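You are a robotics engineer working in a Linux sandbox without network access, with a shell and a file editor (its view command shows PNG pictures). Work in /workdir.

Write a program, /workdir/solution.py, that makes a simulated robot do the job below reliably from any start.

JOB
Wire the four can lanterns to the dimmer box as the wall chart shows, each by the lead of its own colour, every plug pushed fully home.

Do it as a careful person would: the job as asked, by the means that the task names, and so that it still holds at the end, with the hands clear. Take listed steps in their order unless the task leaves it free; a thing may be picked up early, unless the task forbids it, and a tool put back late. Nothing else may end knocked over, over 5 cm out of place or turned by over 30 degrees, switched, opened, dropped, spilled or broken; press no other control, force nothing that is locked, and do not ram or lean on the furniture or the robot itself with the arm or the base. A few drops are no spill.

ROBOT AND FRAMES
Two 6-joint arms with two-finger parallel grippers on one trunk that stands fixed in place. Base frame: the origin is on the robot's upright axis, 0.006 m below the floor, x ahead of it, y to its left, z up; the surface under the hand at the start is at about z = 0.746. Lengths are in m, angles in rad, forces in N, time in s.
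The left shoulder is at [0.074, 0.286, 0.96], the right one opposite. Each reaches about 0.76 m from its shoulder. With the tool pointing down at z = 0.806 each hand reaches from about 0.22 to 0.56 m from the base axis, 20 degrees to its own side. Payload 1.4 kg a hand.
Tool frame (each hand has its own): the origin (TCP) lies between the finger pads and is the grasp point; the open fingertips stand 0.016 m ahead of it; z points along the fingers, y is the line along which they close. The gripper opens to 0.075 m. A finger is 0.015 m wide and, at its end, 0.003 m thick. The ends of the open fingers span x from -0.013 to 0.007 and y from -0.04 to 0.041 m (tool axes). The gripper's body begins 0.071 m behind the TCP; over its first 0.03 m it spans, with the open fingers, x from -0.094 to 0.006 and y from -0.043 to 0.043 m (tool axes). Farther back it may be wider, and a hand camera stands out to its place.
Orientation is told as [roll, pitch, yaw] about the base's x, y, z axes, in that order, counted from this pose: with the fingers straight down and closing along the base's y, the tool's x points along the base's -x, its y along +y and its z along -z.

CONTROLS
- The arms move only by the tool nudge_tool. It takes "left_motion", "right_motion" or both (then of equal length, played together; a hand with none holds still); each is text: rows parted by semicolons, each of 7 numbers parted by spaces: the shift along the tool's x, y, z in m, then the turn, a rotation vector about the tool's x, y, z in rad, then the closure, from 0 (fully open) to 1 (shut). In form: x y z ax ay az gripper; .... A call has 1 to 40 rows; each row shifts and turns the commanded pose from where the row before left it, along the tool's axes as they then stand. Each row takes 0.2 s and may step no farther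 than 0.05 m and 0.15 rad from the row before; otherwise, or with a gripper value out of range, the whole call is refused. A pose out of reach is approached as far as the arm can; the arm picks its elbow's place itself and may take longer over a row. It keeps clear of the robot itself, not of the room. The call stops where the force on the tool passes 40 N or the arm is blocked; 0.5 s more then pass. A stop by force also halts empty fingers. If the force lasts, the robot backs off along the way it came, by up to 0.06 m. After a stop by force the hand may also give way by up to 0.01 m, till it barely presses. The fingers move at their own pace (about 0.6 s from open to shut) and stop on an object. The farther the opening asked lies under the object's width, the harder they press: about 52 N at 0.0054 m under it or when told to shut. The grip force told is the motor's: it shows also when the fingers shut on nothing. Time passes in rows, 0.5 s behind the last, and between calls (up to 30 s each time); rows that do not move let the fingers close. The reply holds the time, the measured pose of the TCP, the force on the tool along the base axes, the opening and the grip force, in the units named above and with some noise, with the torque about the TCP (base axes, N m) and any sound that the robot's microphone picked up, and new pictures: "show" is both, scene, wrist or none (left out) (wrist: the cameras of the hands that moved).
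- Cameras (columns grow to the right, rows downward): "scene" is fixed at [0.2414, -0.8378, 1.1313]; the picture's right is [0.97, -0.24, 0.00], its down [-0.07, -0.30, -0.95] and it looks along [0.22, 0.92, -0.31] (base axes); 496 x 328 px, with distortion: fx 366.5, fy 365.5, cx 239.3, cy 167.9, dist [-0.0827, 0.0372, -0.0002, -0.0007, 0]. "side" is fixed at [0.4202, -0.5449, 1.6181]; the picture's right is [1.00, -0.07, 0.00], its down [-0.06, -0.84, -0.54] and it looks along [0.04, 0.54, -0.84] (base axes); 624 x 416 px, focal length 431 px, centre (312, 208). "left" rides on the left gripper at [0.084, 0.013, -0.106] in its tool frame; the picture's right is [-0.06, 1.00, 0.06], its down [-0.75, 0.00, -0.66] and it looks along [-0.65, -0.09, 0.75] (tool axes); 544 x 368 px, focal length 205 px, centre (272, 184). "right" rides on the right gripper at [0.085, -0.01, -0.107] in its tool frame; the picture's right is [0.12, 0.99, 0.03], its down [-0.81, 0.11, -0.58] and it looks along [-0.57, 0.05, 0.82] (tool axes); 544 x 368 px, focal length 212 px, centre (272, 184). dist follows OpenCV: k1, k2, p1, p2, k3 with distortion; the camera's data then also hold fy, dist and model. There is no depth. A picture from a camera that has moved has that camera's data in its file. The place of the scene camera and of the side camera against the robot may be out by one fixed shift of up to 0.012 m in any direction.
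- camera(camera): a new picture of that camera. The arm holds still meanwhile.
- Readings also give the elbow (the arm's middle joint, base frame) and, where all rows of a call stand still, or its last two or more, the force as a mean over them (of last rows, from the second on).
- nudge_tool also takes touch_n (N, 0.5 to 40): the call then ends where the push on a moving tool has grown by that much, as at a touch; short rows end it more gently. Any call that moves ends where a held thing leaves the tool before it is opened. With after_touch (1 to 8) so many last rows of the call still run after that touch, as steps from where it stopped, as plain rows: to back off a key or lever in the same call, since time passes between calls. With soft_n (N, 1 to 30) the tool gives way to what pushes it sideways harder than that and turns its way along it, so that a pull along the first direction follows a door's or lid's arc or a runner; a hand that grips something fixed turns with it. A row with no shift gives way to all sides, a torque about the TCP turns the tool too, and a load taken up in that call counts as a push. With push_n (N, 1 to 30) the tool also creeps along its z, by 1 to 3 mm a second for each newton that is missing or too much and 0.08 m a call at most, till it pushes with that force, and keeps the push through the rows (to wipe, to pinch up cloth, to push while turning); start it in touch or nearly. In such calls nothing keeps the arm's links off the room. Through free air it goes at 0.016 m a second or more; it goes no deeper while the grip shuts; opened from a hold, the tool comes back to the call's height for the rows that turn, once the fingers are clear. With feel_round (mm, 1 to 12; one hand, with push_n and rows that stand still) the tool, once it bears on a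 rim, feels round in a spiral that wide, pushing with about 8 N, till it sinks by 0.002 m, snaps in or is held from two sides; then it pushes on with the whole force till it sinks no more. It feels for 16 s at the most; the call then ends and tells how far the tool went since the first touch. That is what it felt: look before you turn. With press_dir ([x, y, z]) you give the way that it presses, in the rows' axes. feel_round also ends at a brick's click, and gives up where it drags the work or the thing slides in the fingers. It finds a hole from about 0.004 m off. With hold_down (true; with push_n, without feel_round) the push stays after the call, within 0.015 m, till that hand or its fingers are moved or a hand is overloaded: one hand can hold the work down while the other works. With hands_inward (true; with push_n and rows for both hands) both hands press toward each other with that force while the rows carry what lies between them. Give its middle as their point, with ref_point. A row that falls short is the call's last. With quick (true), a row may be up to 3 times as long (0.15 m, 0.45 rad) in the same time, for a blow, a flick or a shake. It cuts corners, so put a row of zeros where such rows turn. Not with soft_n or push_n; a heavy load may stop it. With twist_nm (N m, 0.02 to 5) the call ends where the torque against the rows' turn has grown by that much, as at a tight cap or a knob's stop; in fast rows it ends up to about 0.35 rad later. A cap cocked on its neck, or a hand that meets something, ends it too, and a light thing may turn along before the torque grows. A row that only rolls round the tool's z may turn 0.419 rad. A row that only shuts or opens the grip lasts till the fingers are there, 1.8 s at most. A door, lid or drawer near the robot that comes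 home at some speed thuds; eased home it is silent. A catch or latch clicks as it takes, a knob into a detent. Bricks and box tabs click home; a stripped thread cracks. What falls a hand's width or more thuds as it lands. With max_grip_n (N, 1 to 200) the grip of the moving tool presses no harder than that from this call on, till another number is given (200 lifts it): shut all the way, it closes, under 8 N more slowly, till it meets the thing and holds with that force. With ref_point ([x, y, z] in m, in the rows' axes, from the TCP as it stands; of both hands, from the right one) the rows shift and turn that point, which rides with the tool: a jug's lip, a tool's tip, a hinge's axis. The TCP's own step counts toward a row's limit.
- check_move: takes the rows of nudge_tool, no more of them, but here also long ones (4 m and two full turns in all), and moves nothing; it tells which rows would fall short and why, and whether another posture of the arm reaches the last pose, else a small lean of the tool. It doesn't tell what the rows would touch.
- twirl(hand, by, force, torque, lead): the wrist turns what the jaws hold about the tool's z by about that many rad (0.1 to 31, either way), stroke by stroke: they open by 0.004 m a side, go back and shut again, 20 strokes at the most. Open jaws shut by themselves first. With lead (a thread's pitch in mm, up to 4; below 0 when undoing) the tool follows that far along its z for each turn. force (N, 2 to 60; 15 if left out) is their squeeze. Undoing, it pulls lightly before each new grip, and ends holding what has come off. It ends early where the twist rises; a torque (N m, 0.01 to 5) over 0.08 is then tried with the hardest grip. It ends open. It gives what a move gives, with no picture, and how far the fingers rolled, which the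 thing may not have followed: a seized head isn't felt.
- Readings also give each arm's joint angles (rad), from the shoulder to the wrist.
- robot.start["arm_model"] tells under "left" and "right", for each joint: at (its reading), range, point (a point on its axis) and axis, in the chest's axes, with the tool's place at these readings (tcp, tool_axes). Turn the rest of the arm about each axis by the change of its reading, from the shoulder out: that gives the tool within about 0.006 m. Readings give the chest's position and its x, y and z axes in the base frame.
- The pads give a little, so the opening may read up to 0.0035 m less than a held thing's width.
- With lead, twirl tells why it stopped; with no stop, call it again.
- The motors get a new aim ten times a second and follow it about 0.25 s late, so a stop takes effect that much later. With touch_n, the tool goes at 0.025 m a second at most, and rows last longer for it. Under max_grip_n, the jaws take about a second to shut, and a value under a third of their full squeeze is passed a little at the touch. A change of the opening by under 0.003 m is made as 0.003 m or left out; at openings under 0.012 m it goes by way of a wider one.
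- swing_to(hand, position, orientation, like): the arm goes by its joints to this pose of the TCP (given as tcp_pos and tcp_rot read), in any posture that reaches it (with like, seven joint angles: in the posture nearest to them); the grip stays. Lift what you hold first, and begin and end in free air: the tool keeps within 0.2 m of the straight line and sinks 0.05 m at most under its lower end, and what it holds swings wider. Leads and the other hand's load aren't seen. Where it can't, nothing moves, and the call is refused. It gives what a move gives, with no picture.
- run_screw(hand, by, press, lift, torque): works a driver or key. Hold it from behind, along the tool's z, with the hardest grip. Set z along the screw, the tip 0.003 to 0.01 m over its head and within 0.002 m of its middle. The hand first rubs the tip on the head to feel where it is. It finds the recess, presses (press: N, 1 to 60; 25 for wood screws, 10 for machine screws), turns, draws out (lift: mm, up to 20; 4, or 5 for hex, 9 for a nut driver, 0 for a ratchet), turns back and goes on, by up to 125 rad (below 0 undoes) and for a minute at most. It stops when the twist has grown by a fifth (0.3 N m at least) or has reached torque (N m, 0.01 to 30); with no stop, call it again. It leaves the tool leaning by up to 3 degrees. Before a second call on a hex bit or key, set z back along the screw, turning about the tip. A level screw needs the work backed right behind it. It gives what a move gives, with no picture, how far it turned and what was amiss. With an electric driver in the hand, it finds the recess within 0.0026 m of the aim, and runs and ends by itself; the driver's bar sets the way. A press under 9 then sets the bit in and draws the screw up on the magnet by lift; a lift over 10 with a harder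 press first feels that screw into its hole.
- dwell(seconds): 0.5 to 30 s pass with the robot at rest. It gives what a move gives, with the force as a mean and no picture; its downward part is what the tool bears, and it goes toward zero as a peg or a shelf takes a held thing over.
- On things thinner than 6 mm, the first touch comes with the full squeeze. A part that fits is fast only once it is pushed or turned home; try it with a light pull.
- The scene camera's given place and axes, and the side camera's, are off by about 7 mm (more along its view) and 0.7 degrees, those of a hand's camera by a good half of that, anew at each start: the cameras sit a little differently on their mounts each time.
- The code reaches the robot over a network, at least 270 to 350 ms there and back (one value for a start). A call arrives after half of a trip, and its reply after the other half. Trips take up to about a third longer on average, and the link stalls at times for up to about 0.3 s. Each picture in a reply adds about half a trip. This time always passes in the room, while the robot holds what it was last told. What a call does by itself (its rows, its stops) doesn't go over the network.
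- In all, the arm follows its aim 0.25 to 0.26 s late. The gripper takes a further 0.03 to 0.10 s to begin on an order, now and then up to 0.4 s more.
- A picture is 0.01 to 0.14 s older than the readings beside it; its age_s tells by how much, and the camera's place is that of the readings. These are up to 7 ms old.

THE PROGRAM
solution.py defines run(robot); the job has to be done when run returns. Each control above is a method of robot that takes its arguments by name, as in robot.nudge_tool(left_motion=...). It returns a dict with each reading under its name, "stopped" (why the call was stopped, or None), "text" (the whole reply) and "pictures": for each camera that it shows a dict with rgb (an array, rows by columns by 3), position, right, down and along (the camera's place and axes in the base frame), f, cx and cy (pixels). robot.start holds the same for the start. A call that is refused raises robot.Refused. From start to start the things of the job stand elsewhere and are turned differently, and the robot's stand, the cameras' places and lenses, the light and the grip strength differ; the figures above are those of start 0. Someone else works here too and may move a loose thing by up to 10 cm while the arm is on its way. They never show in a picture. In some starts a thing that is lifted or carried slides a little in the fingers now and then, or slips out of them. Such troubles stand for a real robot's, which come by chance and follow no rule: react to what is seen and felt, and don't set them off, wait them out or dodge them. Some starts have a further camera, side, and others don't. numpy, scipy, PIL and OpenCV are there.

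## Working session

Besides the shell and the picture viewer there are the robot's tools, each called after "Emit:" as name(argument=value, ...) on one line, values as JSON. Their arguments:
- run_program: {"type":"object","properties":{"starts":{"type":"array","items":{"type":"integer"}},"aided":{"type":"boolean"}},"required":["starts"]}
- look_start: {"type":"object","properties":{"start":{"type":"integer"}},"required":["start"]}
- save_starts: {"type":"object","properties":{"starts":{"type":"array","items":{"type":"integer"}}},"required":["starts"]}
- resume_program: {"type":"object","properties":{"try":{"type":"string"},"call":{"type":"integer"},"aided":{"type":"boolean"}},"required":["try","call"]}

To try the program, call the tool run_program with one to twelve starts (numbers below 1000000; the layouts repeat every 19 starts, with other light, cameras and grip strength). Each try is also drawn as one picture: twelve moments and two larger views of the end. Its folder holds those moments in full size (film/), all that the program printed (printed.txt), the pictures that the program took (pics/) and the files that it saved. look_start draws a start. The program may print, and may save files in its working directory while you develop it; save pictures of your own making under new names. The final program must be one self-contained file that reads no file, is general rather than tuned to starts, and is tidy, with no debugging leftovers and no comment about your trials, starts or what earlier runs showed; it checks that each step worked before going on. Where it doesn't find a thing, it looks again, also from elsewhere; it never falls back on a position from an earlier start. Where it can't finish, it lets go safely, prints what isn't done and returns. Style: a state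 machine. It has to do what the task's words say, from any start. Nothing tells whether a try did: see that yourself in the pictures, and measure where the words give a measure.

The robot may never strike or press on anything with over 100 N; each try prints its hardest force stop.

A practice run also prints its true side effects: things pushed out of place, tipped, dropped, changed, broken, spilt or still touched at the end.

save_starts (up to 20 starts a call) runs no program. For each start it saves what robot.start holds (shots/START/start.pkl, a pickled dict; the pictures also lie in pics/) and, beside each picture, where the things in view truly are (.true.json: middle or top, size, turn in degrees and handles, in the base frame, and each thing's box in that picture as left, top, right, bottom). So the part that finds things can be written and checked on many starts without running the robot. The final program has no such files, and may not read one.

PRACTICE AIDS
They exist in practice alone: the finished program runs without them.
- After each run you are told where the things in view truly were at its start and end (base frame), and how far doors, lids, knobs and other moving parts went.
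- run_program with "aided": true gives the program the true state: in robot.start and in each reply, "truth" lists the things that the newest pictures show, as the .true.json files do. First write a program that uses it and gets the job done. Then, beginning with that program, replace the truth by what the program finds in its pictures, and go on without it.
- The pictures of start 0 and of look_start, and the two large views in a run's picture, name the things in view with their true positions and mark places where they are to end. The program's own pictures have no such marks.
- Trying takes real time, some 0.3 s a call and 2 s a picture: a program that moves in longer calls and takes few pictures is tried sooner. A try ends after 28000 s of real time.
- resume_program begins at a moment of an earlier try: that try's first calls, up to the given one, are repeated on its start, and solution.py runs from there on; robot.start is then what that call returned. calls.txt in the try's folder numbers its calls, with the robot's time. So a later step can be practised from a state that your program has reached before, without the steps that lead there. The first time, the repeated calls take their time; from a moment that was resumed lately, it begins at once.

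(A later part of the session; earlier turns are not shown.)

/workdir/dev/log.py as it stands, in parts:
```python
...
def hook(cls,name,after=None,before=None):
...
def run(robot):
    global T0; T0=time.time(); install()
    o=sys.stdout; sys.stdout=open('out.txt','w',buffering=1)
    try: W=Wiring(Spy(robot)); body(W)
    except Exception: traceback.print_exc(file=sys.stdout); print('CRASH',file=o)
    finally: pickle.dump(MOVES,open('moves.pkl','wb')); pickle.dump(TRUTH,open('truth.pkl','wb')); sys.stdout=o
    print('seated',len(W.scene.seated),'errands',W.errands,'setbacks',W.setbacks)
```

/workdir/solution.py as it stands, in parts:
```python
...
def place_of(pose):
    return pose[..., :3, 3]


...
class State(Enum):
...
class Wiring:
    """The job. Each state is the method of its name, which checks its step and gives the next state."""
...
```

```bash
cd /workdir && cat src/p6_planner.py
```

```text
# ---------------------------------------------------------------- free ways for the arms


class Router:
    """Finds ways for the arms that touch nothing."""

    def __init__(self, scene):
        self.scene = scene

    def slack(self, hand, q):
        return slack_of(q - self.scene.offsets[hand])

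    def room(self, hand, q, opening, things, load=None, floor=-1.0):
        """How far the arm and its load keep from the things, a floor, the trunk and the other arm's rest."""
        room = 2 * (self.slack(hand, q) - 0.035)
        reached = room > 0
        if reached.any():
            q = q[reached]
            *hulls, forearm = arm_hulls(hand, q, opening, self.scene.mounts[hand])
            tool, read = forward(hand, q), forward(hand, q - self.scene.offsets[hand])
            points = np.concatenate(hulls + ([] if load is None else [apply(tool, load)]), 1)
            x, y, z = np.moveaxis(apply(read @ np.linalg.inv(tool), points), -1, 0)
            stand = corner_distance(x - 0.165, z - np.where(abs(y) < 0.19, 0.9, 1.0))
            gaps = [2 * stand, SIDE[hand] * y + 0.29, points[..., 2] - self.scene.table - floor]
            points = np.concatenate([points, forearm], 1)
            low, high = points.min((0, 1)) - 0.14, points.max((0, 1)) + 0.14
            gaps += [one.distance(points) for one in things if ((low < one.place) & (one.place < high))[:2].all()]
            room[reached] = np.min([room[reached], *(gap.min(1) for gap in gaps)], 0)
        return room

    def ways_out(self, hand, q, room, wanted):
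        """Joint angles in free air that a short, straight move reaches."""
        pose = forward(hand, q)
        backs = [0 * X] + [far * way for far in (0.04, 0.1, 0.17) for way in (unit(np.cross(Z, pose[:3, 1])), -X)]
        shifts = [back + up * Z for back in backs for up in (0, 0.025, 0.06, 0.11, 0.16, 0.22)]
        ends = inverse(hand, shift(shifts + [-0.04 * Z, 0.04 * X, 0.04 * X + 0.06 * Z]) @ pose)
        least = min(room(q[None], floor=-0.02)[0] - 0.001, wanted - 0.008)
        return [end for end in ends[room(ends) > wanted] if room(between(q, end, 0.01), floor=-0.02).min() > least]

    def route(self, hand, start, goal, opening, things, load=None, floor=0.025, tether=None):
        """Waypoints to the goal: out of the start, across, and in. A load stays low and near its tether."""
        def room(q, floor=floor):
            return self.room(hand, q, opening, things, load, floor)

        def cost(waypoints):
            path = np.array([start, *waypoints, goal])
            places = place_of(forward(hand, path))
            strain = 0 if tether is None else (length(places - tether) - 0.4).clip(0).sum()
            return (length(np.diff(path, axis=0) * LEVERS).sum() + 20 * strain
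                    + (load is not None) * 3 * places[:, 2].max())

        places = np.array(list(itertools.product((0.32, 0.42), np.arange(-0.3, 0.31, 0.15), (0.08, 0.24))))
        headings = np.arctan2(places[:, 1] - 0.3 * SIDE[hand], places[:, 0])
        vias, rooms = inverse(hand, tool_pose(places + self.scene.table * Z, headings, 0.7)), {}
        for wanted in (0.016, 0.008, 0.002):
            outs, ins = (self.ways_out(hand, q, room, wanted) for q in (start, goal))
            routes = [*itertools.product(outs, ins), *itertools.product(outs[::3], vias[room(vias) > wanted], ins[::3])]
            for waypoints in sorted(routes, key=cost):
                for a, b in itertools.pairwise(waypoints):
                    leg = a.tobytes() + b.tobytes()
                    if leg not in rooms:
                        rooms[leg] = room(between(a, b, 0.015)).min()
                    if rooms[leg] < wanted - 0.002:
                        break
                else:
                    return [*waypoints, goal]
        raise Setback(f"there is no free way for the {hand} arm")


# ---------------------------------------------------------------- planning

PLUG_LEANS = np.array([0.78, 0.7, 0.86])  # leans at which the gripper clears the cans and its camera the table
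# How the fingers may come down on a thing: their opening, and how far they are swivelled and tilted against it.
SQUARE = [(0.032, 0, 0), (0.021, 0, 0), (0.021, 0, 0.3), (0.021, 0, -0.3)]
ASKEW = [(0.034, swivel, 0) for swivel in (0.25, -0.25, 0.42, -0.42)]
ROLLS = np.array([0, 0.25, -0.25, 0.5, -0.5, 0.75, -0.75])
APPROACH = ((-0.03, 0.048), (-0.016, 0.02), (-0.005, 0.007))  # the pin's tip ahead of and above the socket's mouth
TWIST = 0.15
HOVER = 0.055  # how high the hand stays over what it takes or lays
RELEASE = 0.022  # the opening at which it lets a plug go
LIFT = 0.035  # how high it lifts a lantern
CAN_APPROACH, BOX_APPROACH = shift(-0.075 * Z), shift((-0.025, 0, 0.02))
FINGERTIPS = np.array([-0.011, 0, 0.016])  # midway between their foremost corners
LEAD_SPAN = 0.355  # how far a lead reaches between its bends behind the two plugs


@dataclass
class Errand:
    """Taking a thing with a grip, the tool's pose in the thing's axes, and bringing it to a goal or a socket."""
    hand: str
    thing: Thing
    grip: np.ndarray
    opening: float
    cost: float
    goal: np.ndarray = None
    socket: Socket = None
    roll: float = 0.0
    skew: np.ndarray = None  # how the shutting fingers turn the thing


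def cheapest(errands):
    return min((one for one in errands if one and np.isfinite(one.cost)), key=lambda one: one.cost, default=None)


def dearer(errand, by, **changes):
    return errand and replace(errand, cost=errand.cost + by, **changes)


def crowding(room, wanted):
    """A cost that grows as the room shrinks below what is wanted."""
    return np.clip(1 - room / wanted, 0, None) ** 2


def raised(heights, poses):
    return shift(np.outer(heights, Z))[:, None] @ poses


def plug_grip(lean, heading=0.0):
    return tool_pose(-0.003 * X, heading, lean) @ shift(-0.012 * Z)


def plug_before(mouth, scale, ahead, above=0.0, roll=0.0):
    """The pose of a plug whose tip is so far ahead of and above a socket's mouth."""
    lift, advance = np.multiply.outer(above, Z), np.multiply.outer(ahead - Plug.TIP * scale, X)
    return shift(lift) @ mouth @ turn("x", roll) @ shift(advance)


class Planner(Router):
    """Chooses what to do next."""

    ANY_GRIPS = plug_grip(np.array([0.5, 0.2, 0.78, -0.1, -0.35])[:, None], np.array([0, np.pi])).reshape(-1, 4, 4)

    def __init__(self, scene):
        super().__init__(scene)
        self.failures, self.lanes, self.hindrances, self.spans, self.havens = Counter(), {}, {}, {}, []
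        self.used = None  # two corners of the part of the table that was in use at first

    def next_errand(self):
        feet = np.vstack([apply(one.pose, one.footprint()) for one in self.scene.obstacles()])
        self.used = self.used or (feet.min(0), feet.max(0))
        self.havens = self.scene.havens() if self.failures["box"] < 3 else []
        return (self.rearranging() or cheapest(map(self.shoving, self.havens))
                or cheapest(map(self.pressing, self.scene.shallow)) or self.forwarding())

    def delay(self, end):
        """How well a loose end can wait: short leads come first, those that are begun, and ends before the box."""
        scene = self.scene
        before_box = crowding(length(end.place - apply(scene.box.pose, -0.1 * X)), 0.25)
        return 2 * scene.span(end.colour) - 0.6 * (len(scene.sockets_for(end)) == 1) - 1.5 * before_box

    def forwarding(self):
        """The cheapest errand that brings a loose end to its socket, or to where it can be taken for that."""
        scene, best = self.scene, None
        for way, ends, extra in ((self.plugging, scene.plugs, 0), (self.staging, scene.plugs, 1.0),
                                 (self.dragging, scene.loose_ends(), 1.8)):
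            for end in sorted(ends, key=self.delay):
                if not best or best.cost > self.delay(end) + 1.3 * extra:
                    best = cheapest([best, dearer(way(end), self.delay(end) + extra)])
        return best

    # -- plugs

    def lead_room(self, colour, poses, opening):
        """How far the other leads keep from where the fingers close."""
        x, y, _ = np.moveaxis(abs(apply(np.linalg.inv(poses), self.scene.other_leads(colour))), -1, 0)
        return corner_distance(x - 0.013, y - opening / 2).min(-1)

    def grasps(self, thing, grips, angles):
        """The ways in which a hand can take a plug or a lead from the table with one of these grips."""
        found = []
        for hand, (opening, swivel, tilt) in itertools.product(HANDS, angles):
            skew = turn("z", swivel) @ turn("x", tilt)
            free = self.lead_room(thing.colour, thing.pose @ turn("z", swivel), opening)
            if free < -0.002:
                continue
            q = inverse(hand, raised((0, 0.025, HOVER), thing.pose @ skew @ grips))
            room = self.room(hand, q, opening, self.scene.obstacles(thing)).min(0)
            cost = (crowding(room, 0.008) + 0.4 * crowding(self.slack(hand, q).min(0), 0.2) + crowding(free, 0.008)
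                    + 0.1 * (opening < 0.03) + 2.5 * swivel ** 2 + abs(tilt) + self.failures[thing.whereabouts, hand])
            found += [Errand(hand, thing, grips[i], opening, cost[i] + 0.03 * i, skew=skew)
                      for i in np.flatnonzero(room > 0.002)]
        return sorted(found, key=lambda errand: errand.cost)

    def entering(self, mouth, hand, grip):
        """For each roll, the joint angles with which this grip brings a plug home, and how awkward they are."""
        stops = [(*stop, 0) for stop in APPROACH] + [(-0.002, 0.03, 0), (Plug.PIN, 0, TWIST), (Plug.PIN, 0, -TWIST)]
        q = inverse(hand, np.array([plug_before(mouth, self.scene.scale, ahead, above, ROLLS + twist) @ grip
                                    for ahead, above, twist in stops]))
        pushing = q[-2:] + yielding(hand, q[-2:], 16 * (mouth[:3, 0] - Z), apply(np.linalg.inv(grip), Plug.TIP * X))
        cost = 0.5 * crowding(self.slack(hand, q).min(0), 0.4) + 0.6 * ROLLS ** 2
        return q, np.where(self.slack(hand, pushing).min(0) > 0.03, cost, np.inf)

    def entry(self, socket, hand, grip, plug=None):
        """The cost of bringing a plug home with this grip, and the best roll for it."""
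        q, cost = self.entering(self.scene.socket_pose(socket), hand, grip)
        room = self.room(hand, q, RELEASE, self.scene.obstacles(socket, plug), floor=0).min(0)
        cost = np.where(room > 0.003, cost + crowding(room, 0.012), np.inf)
        return cost.min() + self.failures[socket, hand], ROLLS[cost.argmin()]

    def drawback(self, plug, socket):
        """The cost of using this plug for this socket: passing its other end, or laying its lead over loose plugs."""
        scene, lead = self.scene, self.scene.lead_from(plug)
        onward = place_of(scene.socket_pose(socket._replace(on_box=not socket.on_box)) - scene.socket_pose(socket))
        crossed = len(scene.sockets_for(plug)) == 2 and (lead[-1] - lead[0]) @ onward < 0
        home = scene.plug_in(socket)
        curve = np.vstack([home.place, scene.drape(plug, home.pose)])
        gaps = [length((curve - one.place)[:, :2]).min() for one in scene.plugs if one.colour != plug.colour]
        return 1.5 * crossed + 3.5 * crowding(np.array(gaps), 0.07).sum()

    def plugging(self, plug):
        """The errand that takes this plug straight to one of its sockets."""
        grasps = self.grasps(plug, plug_grip(PLUG_LEANS), SQUARE + ASKEW)
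        grasps, errands = {(one.hand, one.grip.tobytes()): one for one in grasps[::-1]}.values(), []
        for socket in self.scene.sockets_for(plug):
            extra = self.drawback(plug, socket) + length(plug.place - place_of(self.scene.socket_pose(socket)))
            for errand in grasps:
                cost, roll = self.entry(socket, errand.hand, errand.grip, plug)
                errands.append(dearer(errand, cost + extra, socket=socket, roll=roll))
        return cheapest(errands)

    def pressing(self, socket):
        """The errand that takes a plug that sits short of home, to push it on."""
        errands = []
        for hand, grip in itertools.product(HANDS, plug_grip(PLUG_LEANS)):
            cost, roll = self.entry(socket, hand, grip)
            plug = self.scene.plug_in(socket)
            plug.pose = plug.known @ turn("x", roll) @ shift(-self.scene.shallow[socket] * X)
            errands.append(Errand(hand, plug, grip, RELEASE, cost, socket=socket, roll=roll))
        return cheapest(one for one in errands if self.failures[socket, one.hand] < 1.5)

    def table_places(self):
        height = self.scene.table + Plug.REST
        return np.array(list(itertools.product(np.arange(0.24, 0.52, 0.02), np.arange(-0.44, 0.45, 0.02), [height])))

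    def prospects(self, end):
        """For each hand, the least cost of bringing a loose end home once it is in that hand."""
        return [min(min(self.entry(socket, hand, grip, end)[0] for grip in plug_grip(PLUG_LEANS))
                    + self.drawback(end, socket) for socket in self.scene.sockets_for(end)) for hand in HANDS]

    def onward(self, end, poses, prospects):
        """The cost of taking a plug to one of its sockets if it lay at about one of these poses."""
        best = np.inf
        for hand, prospect in zip(HANDS, prospects):
            q = inverse(hand, poses @ plug_grip(PLUG_LEANS[0]))
            room = self.room(hand, q, 0.032, self.scene.obstacles(end))
            cost = prospect + crowding(room, 0.04) + 0.7 * crowding(self.slack(hand, q), 0.6)
            best = np.minimum(best, np.where(room > 0.006, cost, np.inf))
        return best + 1.5 * crowding(self.lead_room(end.colour, poses, 0.032), 0.025)

    def berths(self, plug):
        """Poses on the table in which the springy lead would let this plug lie, and their costs."""
        lead, places = self.scene.lead_from(plug), self.table_places()
        root, behind = (lead[:int(far / LEAD_STEP)][-1] for far in (0.13, 0.19))
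        chord, tangent = ((way[..., :2] @ (1, 1j)) for way in (places - root, root - behind + 0.001 * plug.pose[:3, 0]))
        bend = np.angle(chord / tangent)
        goals = level(places, np.angle(chord) + 0.4 * bend)
        strain = (8 * (length(plug.place - root) - abs(chord)).clip(0) + 0.3 * bend ** 2
                  + 10 * (length(places - lead[-1]) - self.reach(plug.colour)).clip(0))
        far = length(places - plug.place)
        onward = self.onward(plug, goals @ turn("z", -0.3 * bend), self.prospects(plug))
        return goals, far + crowding(far, 0.04) + strain + onward

    def reach(self, colour):
        """How far a plug can be taken from the other end of its lead."""
        return 0.6 if sum(plug.colour == colour for plug in self.scene.plugs) == 2 else 0.39 * self.scene.scale

    def carrying(self, grasps, goals, costs):
        """The cheapest errand that takes a thing by one of these grasps to one of these goals."""
        order, best = np.argsort(costs)[:np.isfinite(costs).sum()], None
        for first, errand in itertools.product(range(0, min(len(order), 300), 50), grasps):
            some = order[first:first + 50]
            if not best or best.cost > errand.cost + costs[some[0]]:
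                q = inverse(errand.hand, raised((0, HOVER), goals[some] @ errand.grip))
                free = some[self.room(errand.hand, q, 0.032, self.scene.obstacles(errand.thing)).min(0) > 0.012]
                best = cheapest([best, *(dearer(errand, costs[i], goal=goals[i], socket=None) for i in free[:1])])
        return best

    def staging(self, plug):
        """The errand that lays a plug where a hand can take it for one of its sockets."""
        grasps = self.grasps(plug, self.ANY_GRIPS, SQUARE + ASKEW[2:])
        return self.carrying(grasps, *self.berths(plug)) if grasps else None

    def dragging(self, end):
        """The errand that takes a lead near a loose end and draws that end, tail first, into the open."""
        scene, places, prospects, best = self.scene, self.table_places(), self.prospects(end), None
        handy = isinstance(end, Plug) and any(one.cost < 0.9 for one in self.grasps(end, self.ANY_GRIPS, SQUARE))
        if np.isinf(prospects).all() or handy and self.staging(end):
            return None
        pull = places - end.place
        goals = level(places, np.arctan2(-pull[:, 1], -pull[:, 0]))
        for piece, along in scene.pieces(end):
            if best and best.cost < 6 * along:
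                break
            grasps = [one for one in self.grasps(piece, self.ANY_GRIPS, SQUARE[:2]) if one.cost < 1.2]
            if grasps:
                trail = along + Plug.TAIL
                costs = (6 * along + 10 * (piece.place[2] - scene.table) + 3 * abs(length(pull) - trail - 0.08)
                         + 0.5 * self.onward(end, goals @ shift(trail * X), prospects).clip(0, 4)
                         + 0.3 * wrap(heading_of(goals) - piece.heading) ** 2
                         + 20 * (length(places - scene.lead_from(end)[-1]) + trail - self.reach(end.colour)).clip(0))
                best = cheapest([best, self.carrying(grasps, goals, np.where(length(pull) > trail + 0.04, costs, np.inf))])
        return best

    # -- the box and the lanterns

    def shoving(self, haven):
        """The errand that pushes the box back with the tips of the open fingers."""
        box, errands = self.scene.box, []
        for hand, lean in itertools.product(HANDS, (0.88, 0.8)):
            grip = tool_pose(np.array([-0.048, 0, 0.038]) * box.scale, 0.0, lean) @ shift(-FINGERTIPS)
            q = inverse(hand, np.array([box.pose @ BOX_APPROACH, haven.pose @ shift(0.02 * X)]) @ grip)
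            room = self.room(hand, q, WIDEST, self.scene.obstacles(box), floor=0).min()
            cost = crowding(room, 0.012) + crowding(self.slack(hand, q).min(), 0.5) - lean if room > 0.002 else np.inf
            errands.append(Errand(hand, box, grip, WIDEST, cost, haven.pose))
        return cheapest(errands)

    def lane(self, mouth):
        """For each hand and roll, the points that the arm takes up before a socket, and how awkward that is."""
        if mouth.tobytes() not in self.lanes:
            points, costs, scene = [], [], self.scene
            plugs = [scene.plug_in(one) for one in SOCKETS if one.on_box and (scene.socket_pose(one) != mouth).any()]
            for hand in HANDS:
                q, cost = self.entering(mouth, hand, plug_grip(PLUG_LEANS[0]))
                q = q[[0, -2, -1]].swapaxes(0, 1)
                hulls = arm_hulls(hand, np.nan_to_num(q), RELEASE, scene.mounts[hand])
                points.append(np.concatenate(hulls, 2).reshape(len(ROLLS), -1, 3))
                room = np.minimum(self.room(hand, q, RELEASE, []) - 0.02, self.room(hand, q, RELEASE, plugs) - 0.004)
                costs.append(np.where(room.min(1) > 0, cost, np.inf))
            usable = np.isfinite(np.concatenate(costs))
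            self.lanes[mouth.tobytes()] = np.float32(np.concatenate(points)[usable]), np.concatenate(costs)[usable]
        return self.lanes[mouth.tobytes()]

    def blockage(self, mouth, things):
        points, costs = self.lane(mouth)
        for thing in things:
            key = mouth.tobytes() + thing.pose.tobytes()
            if key not in self.hindrances:
                room = thing.distance(points).min(1) if length(thing.place - place_of(mouth)) < 0.3 else 1.0
                self.hindrances[key] = np.where(room > 0.006, 2 * crowding(room, 0.02), 4.5 - 10 * room)
            costs = costs + self.hindrances[key]
        return costs.min(initial=8)

    def trouble(self, scene):
        """How badly the things stand: sockets that no hand gets at, leads too short or pinned, no room for the box."""
        things, leads = {*scene.standing, *self.havens}, scene.other_leads(None)
        blocked = sum(self.blockage(scene.socket_pose(socket), [one for one in things if one.colour != scene.holder(socket).colour])
                      for socket in scene.pending if socket.on_box or socket.colour in scene.lanterns)
        short = sum(60 * max(0, scene.span(colour) - self.spans[colour]) for colour in scene.lanterns)
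        pinning = sum(one.distance(leads).min() < -0.005 for one in scene.lanterns.values())
        behind = sum(haven.distance(apply(one.pose, one.footprint())).min() < 0.003
                     for haven in self.havens for one in scene.lanterns.values())
        return blocked + short + 3 * pinning + 4 * behind

    def stands(self, lantern):
        """Free poses for a lantern within the part of the table that is in use, and their costs, cheapest first."""
        scene = self.scene
        steps = np.array([0, 0.015, 0.03, 0.045, 0.07, 0.1, 0.13, 0.16, 0.19, 0.22, 0.26, 0.3])
        moves = np.array(list(itertools.product(*[np.union1d(steps, -steps)] * 2, np.arange(-4, 5) * 0.42)))
        far, turned = length(moves[:, :2]), abs(moves[:, 2])
        poses = level(lantern.place * (1, 1, 0) + moves * (1, 1, 0) + scene.table * Z, lantern.heading + moves[:, 2])
        feet = apply(poses, lantern.footprint())
        free = ((feet > self.used[0] - (0, 0.02, 1)) & (feet < self.used[1] + (0.005, 0.02, 1))).all((1, 2))
        for other in scene.obstacles(lantern) + self.havens:
            free &= other.distance(feet).min(1) > 0.018
        leads = scene.other_leads(None)
        lying = leads[(leads[:, 2] < scene.table + 0.015) | (lantern.distance(leads) > 0.06)]
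        free &= abs(apply(np.linalg.inv(poses), lying)[..., :2]).max(2).min(1) > Lantern.BASE[0] * scene.scale + 0.011
        costs = 0.8 + 4 * far + 0.3 * turned + 0.4 * ((far > 0.046) | (turned > 0.45)) + self.failures[lantern.colour]
        return sorted(zip(costs[free], poses[free]), key=lambda one: one[0])

    def lifting(self, lantern, goal):
        """The errand that takes a lantern round its can, just under the rim, and sets it on a goal."""
        grips = tool_pose((Lantern.HEIGHT * lantern.scale - 0.025) * Z, np.radians(np.arange(-180, 180, 15))[:, None],
                          np.array([0.8, 0.55, 1.0, 1.15])).reshape(-1, 4, 4)
        poses = np.array([pose for end in (lantern.pose, goal)
                          for pose in (end @ grips @ CAN_APPROACH, *raised((0, LIFT), end @ grips))])
        errands = []
        for hand in HANDS:
            q = inverse(hand, poses)
            room = self.room(hand, q, WIDEST, self.scene.obstacles(lantern)).min(0)
            slack = self.slack(hand, np.vstack([q, q + yielding(hand, q, Lantern.WEIGHT * Z)])).min(0)
            cost = np.where((room > 0.008) & (slack > 0.05), crowding(room, 0.03) + crowding(slack, 0.6), np.inf)
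            cost += 0.3 * abs(np.arccos(-grips[:, 2, 2]) - 0.8)
            errands.append(Errand(hand, lantern, grips[cost.argmin()], WIDEST, 0.4 * cost.min(), goal))
        return cheapest(errands)

    def rearranging(self):
        """The errand that sets a lantern aside, if that takes more trouble away than it makes."""
        scene, best = self.scene, None
        self.lanes, self.hindrances = {}, {}
        self.spans = {colour: max(LEAD_SPAN * scene.scale, 0 if scene.sockets_for(lantern) else scene.span(colour))
                      for colour, lantern in scene.lanterns.items()}
        least = self.trouble(scene)
        for colour, lantern in scene.lanterns.items():
            rest = self.trouble(scene.with_lantern(colour, None))
            for cost, pose in self.stands(lantern) if rest + 0.8 < least else ():
                if rest + cost > least:
                    break
                cost += self.trouble(scene.with_lantern(colour, pose))
                errand = dearer(self.lifting(lantern, pose), cost) if cost < least else None
                if errand and errand.cost < least:
                    best, least = errand, errand.cost
        return best
```

```bash
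cd /workdir && cat dev/build.py && cat > dev/x5.py <<'E'
def body(W):
    f=Wiring.choose
    def choose(self):
        r=f(self)
        if r in (State.PICK,State.REGRIP): return None
        return r
    Wiring.choose=choose
    hook(Arm,'press',after=lambda a,r,b,*k:print('    press',a.robot.n,place_of(a.tool)*1000,a.force))
    W.run()
E
python3 dev/build.py log.py x5.py && tail -15 solution.py
```

```text
"""concatenate src/p*.py -> dev/sol.py (importable); with an argument also -> solution.py (+ that dev tail file)"""
import glob,sys
s='\n\n'.join(open(f).read() for f in sorted(glob.glob('/workdir/src/p*.py')))
open('/workdir/dev/sol.py','w').write(s)
if len(sys.argv)>1:
    open('/workdir/solution.py','w').write(s+''.join('\n\n'+open('/workdir/dev/'+a).read() for a in sys.argv[1:] if a!='final'))
print(s.count('\n'),'lines')
2134 lines
    try: W=Wiring(Spy(robot)); body(W)
    except Exception: traceback.print_exc(file=sys.stdout); print('CRASH',file=o)
    finally: pickle.dump(MOVES,open('moves.pkl','wb')); pickle.dump(TRUTH,open('truth.pkl','wb')); sys.stdout=o
    print('seated',len(W.scene.seated),'errands',W.errands,'setbacks',W.setbacks)


def body(W):
    f=Wiring.choose
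    def choose(self):
        r=f(self)
        if r in (State.PICK,State.REGRIP): return None
        return r
    Wiring.choose=choose
    hook(Arm,'press',after=lambda a,r,b,*k:print('    press',a.robot.n,place_of(a.tool)*1000,a.force))
    W.run()
```

Emit:
run_program(starts=[191,194,195,208], aided=true)

```text
start 191: the program ran to its end; ended at 391 s after 142 calls; force stops 0; side effects: none; picture: runs/038_start191/film.png
truly, at the start (base frame, m): green lead middle [0.257, 0.048, 0.751]; green plug middle [0.324, 0.247, 0.754], turned -136.0 degrees; green plug middle [0.299, -0.153, 0.754], turned -46.0 degrees; red lead middle [0.48, 0.104, 0.753]; red plug middle [0.431, 0.297, 0.754], turned -90.0 degrees; red plug middle [0.478, -0.11, 0.755], turned -100.0 degrees; blue lead middle [0.466, 0.157, 0.753]; blue plug middle [0.47, 0.371, 0.754], turned 11.0 degrees; blue plug middle [0.38, -0.045, 0.754], turned 160.0 degrees; yellow lead middle [0.449, -0.016, 0.752]; yellow plug middle [0.491, 0.209, 0.755], turned -109.0 degrees; yellow plug middle [0.428, -0.244, 0.754], turned 13.0 degrees; yellow can lantern middle [0.55, 0.232, 0.831], turned -75.0 degrees; dimmer box middle [0.551, 0.04, 0.787], turned -108.0 degrees; blue can lantern middle [0.611, -0.256, 0.831], turned -126.0 degrees; green can lantern middle [0.638, -0.092, 0.831], turned -95.0 degrees
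truly, at the end (base frame, m): green lead middle [0.257, 0.048, 0.751]; green plug middle [0.324, 0.247, 0.754], turned -136.0 degrees; green plug middle [0.299, -0.153, 0.754], turned -46.0 degrees; red lead middle [0.48, 0.103, 0.753]; red plug middle [0.431, 0.297, 0.754], turned -90.0 degrees; red plug middle [0.478, -0.11, 0.755], turned -101.0 degrees; blue lead middle [0.466, 0.157, 0.753]; blue plug middle [0.47, 0.371, 0.754], turned 11.0 degrees; blue plug middle [0.38, -0.045, 0.754], turned 161.0 degrees; yellow lead middle [0.449, -0.016, 0.752]; yellow plug middle [0.491, 0.209, 0.755], turned -109.0 degrees; yellow plug middle [0.428, -0.244, 0.754], turned 0.0 degrees; yellow can lantern middle [0.55, 0.232, 0.831], turned -75.0 degrees; blue can lantern middle [0.611, -0.256, 0.831], turned -126.0 degrees; red can lantern middle [0.661, 0.335, 0.831], turned -68.0 degrees
seated 0 errands 4 setbacks 0

start 194: the program ran to its end; ended at 426 s after 153 calls; force stops 0; side effects: none; picture: runs/038_start194/film.png
truly, at the start (base frame, m): green lead middle [0.356, -0.007, 0.745]; green plug middle [0.336, 0.206, 0.748], turned -68.0 degrees; green plug middle [0.397, -0.213, 0.748], turned -41.0 degrees; red lead middle [0.406, -0.07, 0.745]; red plug middle [0.493, 0.126, 0.748], turned -138.0 degrees; red plug middle [0.319, -0.274, 0.748], turned -87.0 degrees; blue lead middle [0.471, -0.007, 0.744]; blue plug middle [0.442, 0.221, 0.748], turned 169.0 degrees; blue plug middle [0.5, -0.234, 0.748], turned -84.0 degrees; yellow lead middle [0.486, -0.195, 0.744]; yellow plug middle [0.532, 0.029, 0.748], turned 73.0 degrees; yellow plug middle [0.442, -0.421, 0.748], turned 177.0 degrees; dimmer box middle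 [0.528, -0.107, 0.782], turned -100.0 degrees; green can lantern middle [0.602, -0.301, 0.823], turned -92.0 degrees; blue can lantern middle [0.535, -0.443, 0.823], turned -101.0 degrees; red can lantern middle [0.599, 0.177, 0.823], turned -96.0 degrees
truly, at the end (base frame, m): green lead middle [0.356, -0.007, 0.745]; green plug middle [0.336, 0.206, 0.748], turned -68.0 degrees; green plug middle [0.397, -0.213, 0.748], turned -41.0 degrees; red lead middle [0.405, -0.07, 0.745]; red plug middle [0.495, 0.128, 0.748], turned -134.0 degrees; red plug middle [0.319, -0.274, 0.748], turned -95.0 degrees; blue lead middle [0.472, -0.007, 0.745]; blue plug middle [0.442, 0.221, 0.748], turned 151.0 degrees; blue plug middle [0.501, -0.235, 0.748], turned -86.0 degrees; yellow lead middle [0.488, -0.195, 0.744]; yellow plug middle [0.532, 0.029, 0.748], turned -112.0 degrees; yellow plug middle [0.442, -0.42, 0.748], turned -90.0 degrees; blue can lantern middle [0.535, -0.443, 0.823], turned -101.0 degrees; green can lantern middle [0.602, -0.301, 0.823], turned -92.0 degrees; red can lantern middle [0.599, 0.177, 0.823], turned -96.0 degrees
seated 0 errands 4 setbacks 0

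start 195: the program ran to its end; ended at 417 s after 156 calls; force stops 0; side effects: none; picture: runs/038_start195/film.png
truly, at the start (base frame, m): green lead middle [0.233, -0.012, 0.749]; green plug middle [0.251, 0.195, 0.753], turned -71.0 degrees; green plug middle [0.263, -0.228, 0.753], turned 82.0 degrees; red lead middle [0.336, -0.114, 0.749]; red plug middle [0.292, 0.093, 0.753], turned -71.0 degrees; red plug middle [0.325, -0.324, 0.753], turned -124.0 degrees; blue lead middle [0.465, 0.033, 0.749]; blue plug middle [0.449, 0.262, 0.753], turned 95.0 degrees; blue plug middle [0.48, -0.196, 0.753], turned 89.0 degrees; yellow lead middle [0.402, -0.2, 0.749]; yellow plug middle [0.412, 0.011, 0.753], turned 177.0 degrees; yellow plug middle [0.503, -0.386, 0.753], turned 51.0 degrees; yellow can lantern middle [0.472, 0.16, 0.831], turned -85.0 degrees; dimmer box middle [0.514, -0.042, 0.785], turned -86.0 degrees; blue can lantern middle [0.521, -0.285, 0.829], turned -32.0 degrees; red can lantern middle [0.613, 0.106, 0.829], turned -47.0 degrees
truly, at the end (base frame, m): green lead middle [0.233, -0.012, 0.749]; green plug middle [0.251, 0.195, 0.753], turned -71.0 degrees; green plug middle [0.263, -0.228, 0.753], turned 82.0 degrees; red lead middle [0.336, -0.114, 0.749]; red plug middle [0.292, 0.093, 0.753], turned -71.0 degrees; red plug middle [0.325, -0.324, 0.753], turned -124.0 degrees; blue lead middle [0.464, 0.033, 0.749]; blue plug middle [0.449, 0.263, 0.753], turned -104.0 degrees; blue plug middle [0.48, -0.196, 0.753], turned -123.0 degrees; yellow lead middle [0.402, -0.2, 0.749]; yellow plug middle [0.412, 0.011, 0.753], turned 177.0 degrees; yellow plug middle [0.503, -0.386, 0.753], turned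 51.0 degrees; yellow can lantern middle [0.38, 0.24, 0.829], turned -14.0 degrees; blue can lantern middle [0.521, -0.285, 0.829], turned -32.0 degrees
seated 0 errands 5 setbacks 0

start 208: the program ran to its end; ended at 652 s after 224 calls; force stops 0; side effects: none; picture: runs/038_start208/film.png
truly, at the start (base frame, m): green lead middle [0.297, -0.048, 0.734]; green plug middle [0.327, 0.172, 0.737], turned -35.0 degrees; green plug middle [0.247, -0.247, 0.737], turned 163.0 degrees; red lead middle [0.312, -0.172, 0.734]; red plug middle [0.397, -0.015, 0.737], turned 154.0 degrees; red plug middle [0.304, -0.391, 0.737], turned -28.0 degrees; blue lead middle [0.401, -0.072, 0.734]; blue plug middle [0.377, 0.119, 0.737], turned -120.0 degrees; blue plug middle [0.396, -0.279, 0.737], turned -26.0 degrees; yellow lead middle [0.48, -0.096, 0.734]; yellow plug middle [0.539, 0.118, 0.737], turned -119.0 degrees; yellow plug middle [0.42, -0.313, 0.737], turned -52.0 degrees; blue can lantern middle [0.542, -0.277, 0.812], turned -74.0 degrees; dimmer box middle [0.51, -0.106, 0.77], turned -100.0 degrees; yellow can lantern middle [0.569, 0.04, 0.812], turned -98.0 degrees; green can lantern middle [0.637, -0.151, 0.812], turned -23.0 degrees
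truly, at the end (base frame, m): green lead middle [0.297, -0.048, 0.734]; green plug middle [0.327, 0.172, 0.737], turned -35.0 degrees; green plug middle [0.247, -0.247, 0.737], turned 163.0 degrees; red lead middle [0.312, -0.172, 0.734]; red plug middle [0.397, -0.015, 0.737], turned 154.0 degrees; red plug middle [0.304, -0.391, 0.737], turned -28.0 degrees; blue lead middle [0.401, -0.072, 0.734]; blue plug middle [0.377, 0.119, 0.737], turned -120.0 degrees; blue plug middle [0.396, -0.279, 0.737], turned -26.0 degrees; yellow lead middle [0.547, -0.114, 0.734]; yellow plug middle [0.499, 0.075, 0.737], turned -3.0 degrees; yellow plug middle [0.448, -0.283, 0.737], turned -102.0 degrees; green can lantern middle [0.479, -0.375, 0.812], turned -119.0 degrees; blue can lantern middle [0.542, -0.277, 0.812], turned -74.0 degrees; red can lantern middle [0.451, 0.166, 0.812], turned -88.0 degrees
seated 0 errands 6 setbacks 0
```

```bash
cd /workdir && for r in runs/038_*; do echo == $r; cat $r/out.txt | cut -c1-170; done
```

```text
== runs/038_start191
[0] t0 r0 survey
[38] t79 r83 read_chart
The chart shows these outlets: {'red': 2, 'yellow': 4, 'green': 1, 'blue': 3}
[44] t114 r105 look
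    gaps 6 
[58] t150 r137 choose
 => 58 left red lantern [660 284] 46 -> ([660.0, 329.0], 22) cost 1.84 lean 1.00 hd -45 roll 0.0 open 0.075
[58] t150 r138 lift_lantern
    shut [63] [-0.] w 0.0611
[65] t168 r156 lay
    carry [66] lag [-3.4  0.8 -1.7]
[67] t174 r165 let_go
[70] t182 r173 look
    gaps 6 
[84] t220 r207 choose
 => 84 left dimmer box [545  38] -19 -> ([564.0, 31.0], -19) cost -0.88 lean 0.88 hd -0 roll 0.0 open 0.075
[84] t220 r207 shove_box
    press 89 [489.3  55.8 794.3] [-14.2   5.2   2. ]
    press 90 [490.2  55.9 795.4] [-14.1   5.7   0.4]
    press 91 [490.7  56.  796.2] [-14.    4.6  -0.4]
[92] t244 r229 look
    gaps 6 
[106] t281 r260 choose
 => 106 left dimmer box [546  38] -19 -> ([561.0, 33.0], -19) cost -0.88 lean 0.88 hd -0 roll 0.0 open 0.075
[106] t281 r260 shove_box
    press 111 [489.4  54.9 797.7] [-14.4   5.6   1.8]
    press 112 [490.6  55.2 799.1] [-13.7   5.4   0.2]
    press 113 [502.6  49.8 810.2] [-11.    4.3  -0.9]
[114] t304 r281 look
    update 6 ['box [17.8 -6.5] 0'] False
    gaps 6 
    gaps 12 
[142] t390 r359 choose
 => 142 left yellow plug [ 422 -246] -95 -> yB cost 1.05 lean 0.86 hd -0 roll 0.0 open 0.032
== runs/038_start194
[0] t0 r0 survey
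[38] t77 r80 read_chart
The chart shows these outlets: {'red': 2, 'yellow': 4, 'green': 1, 'blue': 3}
[44] t111 r103 look
    gaps 6 
[58] t146 r133 choose
 => 58 right yellow lantern [690 -66] -6 -> ([645.0, 34.0], -6) cost 1.80 lean 1.00 hd 30 roll 0.0 open 0.075
[58] t146 r134 lift_lantern
    shut [63] [0.] w 0.0617
[65] t165 r151 lay
    carry [66] lag [-6.7  2.6  2.4]
[67] t170 r159 let_go
[70] t178 r165 look
    gaps 6 
[84] t213 r195 choose
 => 84 left dimmer box [ 534 -100] -9 -> ([575.0, -107.0], -9) cost -0.88 lean 0.88 hd -0 roll 0.0 open 0.075
[84] t213 r195 shove_box
    press 89 [ 519.9 -107.1  827.2] [-12.1   6.4   3.1]
[90] t235 r221 look
    update 6 ['box [28.2 -2.3] -2'] False
    gaps 6 
    gaps 12 
[118] t321 r301 choose
 => 118 left dimmer box [ 563 -105] -10 -> ([580.0, -108.0], -10) cost -0.88 lean 0.88 hd -0 roll 0.0 open 0.075
[118] t321 r301 shove_box
    press 123 [ 514.4 -100.5  807.7] [-13.4   7.4   1.2]
    press 124 [ 521.6 -100.   812.3] [-6.9  3.2 -0.1]
[125] t344 r328 look
    update 6 ['box [15.6 -1.3] -0'] False
    gaps 6 
    gaps 12 
[153] t426 r395 choose
 => 153 right yellow plug [ 456 -414] -101 -> yB cost 1.12 lean 0.78 hd -0 roll 0.0 open 0.032
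== runs/038_start195
[0] t0 r0 survey
[38] t77 r82 read_chart
The chart shows these outlets: {'red': 2, 'yellow': 4, 'green': 1, 'blue': 3}
[44] t110 r105 look
    gaps 6 
[58] t145 r137 choose
 => 58 left red lantern [614 127] 45 -> ([629.0, 127.0], -51) cost 12.91 lean 1.00 hd -15 roll 0.0 open 0.075
[58] t145 r143 lift_lantern
    shut [63] [0.] w 0.0607
[65] t168 r162 lay
    carry [66] lag [-2.   0.1 -3.2]
[67] t178 r174 let_go
[70] t184 r180 look
    gaps 6 
[84] t220 r214 choose
 => 84 right green lantern [ 664 -134] -54 -> ([679.0, -179.0], -6) cost 5.07 lean 1.15 hd 60 roll 0.0 open 0.075
[84] t220 r217 lift_lantern
    shut [89] [0.] w 0.0628
[91] t242 r235 lay
    carry [92] lag [-0.   0.4 -0.4]
[93] t251 r247 let_go
[96] t257 r252 look
    gaps 6 
[110] t293 r282 choose
 => 110 left yellow lantern [469 177] 7 -> ([369.0, 247.0], 79) cost 2.33 lean 0.80 hd -45 roll 0.0 open 0.075
[110] t293 r284 lift_lantern
    shut [115] [0.] w 0.0609
[117] t309 r300 lay
    carry [118] lag [-2.3  0.   0.6]
[119] t317 r312 let_go
[122] t324 r318 look
    gaps 6 
[136] t360 r349 choose
 => 136 left dimmer box [520 -23] 7 -> ([538.0, -21.0], 7) cost -0.88 lean 0.88 hd -0 roll 0.0 open 0.075
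[136] t360 r349 shove_box
    press 141 [468.3 -33.4 810.3] [-10.8   3.7   1. ]
[142] t380 r366 look
    update 6 ['box [11.2  3.5] -0'] True
    gaps 6 
[156] t416 r394 choose
 => 156 right yellow plug [416  23] 82 -> yL cost 0.17 lean 0.78 hd -0 roll 0.0 open 0.032
== runs/038_start208
[0] t0 r0 survey
[38] t77 r82 read_chart
The chart shows these outlets: {'red': 2, 'yellow': 4, 'green': 1, 'blue': 3}
[56] t150 r134 look
    gaps 6 
[70] t185 r165 choose
 => 70 right red lantern [676 -33] 0 -> ([456.0, 157.0], 0) cost 7.92 lean 1.00 hd 30 roll 0.0 open 0.075
[70] t185 r167 lift_lantern
    shut [75] [0.] w 0.0609
[77] t205 r184 lay
    carry [78] lag [2.7 2.  3.6]
[79] t216 r197 let_go
[82] t223 r203 look
    update 6 ['red [-5.4 -3.3] 1'] True
    gaps 6 
[96] t260 r236 choose
 => 96 right green lantern [ 636 -158] 67 -> ([476.0, -378.0], -30) cost 3.56 lean 0.80 hd -45 roll 0.0 open 0.075
[96] t260 r238 lift_lantern
    shut [101] [0.] w 0.0588
[103] t278 r254 lay
    carry [104] lag [ 0.9 -1.1  5.1]
[105] t290 r271 let_go
[108] t296 r278 look
    gaps 6 
[122] t333 r309 choose
 => 122 left dimmer box [ 508 -111] -11 -> ([545.0, -119.0], -11) cost -0.88 lean 0.88 hd -0 roll 0.0 open 0.075
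[122] t333 r309 shove_box
    press 127 [ 481.6 -112.6  797.3] [-11.9   6.6   1.6]
[128] t355 r332 look
    update 6 ['box [30.  -3.5] -0'] False
    gaps 6 
    gaps 12 
[156] t440 r402 choose
 => 156 right dimmer box [ 537 -116] -11 -> ([588.0, -126.0], -11) cost -0.88 lean 0.88 hd -0 roll 0.0 open 0.075
[156] t440 r402 shove_box
    press 161 [ 528.4 -109.   792.3] [-11.3  -1.6   2.7]
[162] t460 r419 look
    update 6 ['box [ 46.1 -11.8] 1'] False
    gaps 6 
    gaps 12 
[190] t546 r485 choose
 => 190 right dimmer box [ 581 -125] -10 -> ([610.0, -130.0], -10) cost -0.88 lean 0.88 hd -0 roll 0.0 open 0.075
[190] t546 r485 shove_box
    press 195 [ 548.4 -115.6  789.5] [-12.6  -0.9   1.3]
[196] t567 r502 look
    update 6 ['box [20.4 -4.2] 1'] False
    gaps 6 
    gaps 12 
[224] t652 r568 choose
 => 224 right red plug [ 300 -393] -87 -> rB cost 1.31 lean 0.78 hd -0 roll 0.0 open 0.032
```

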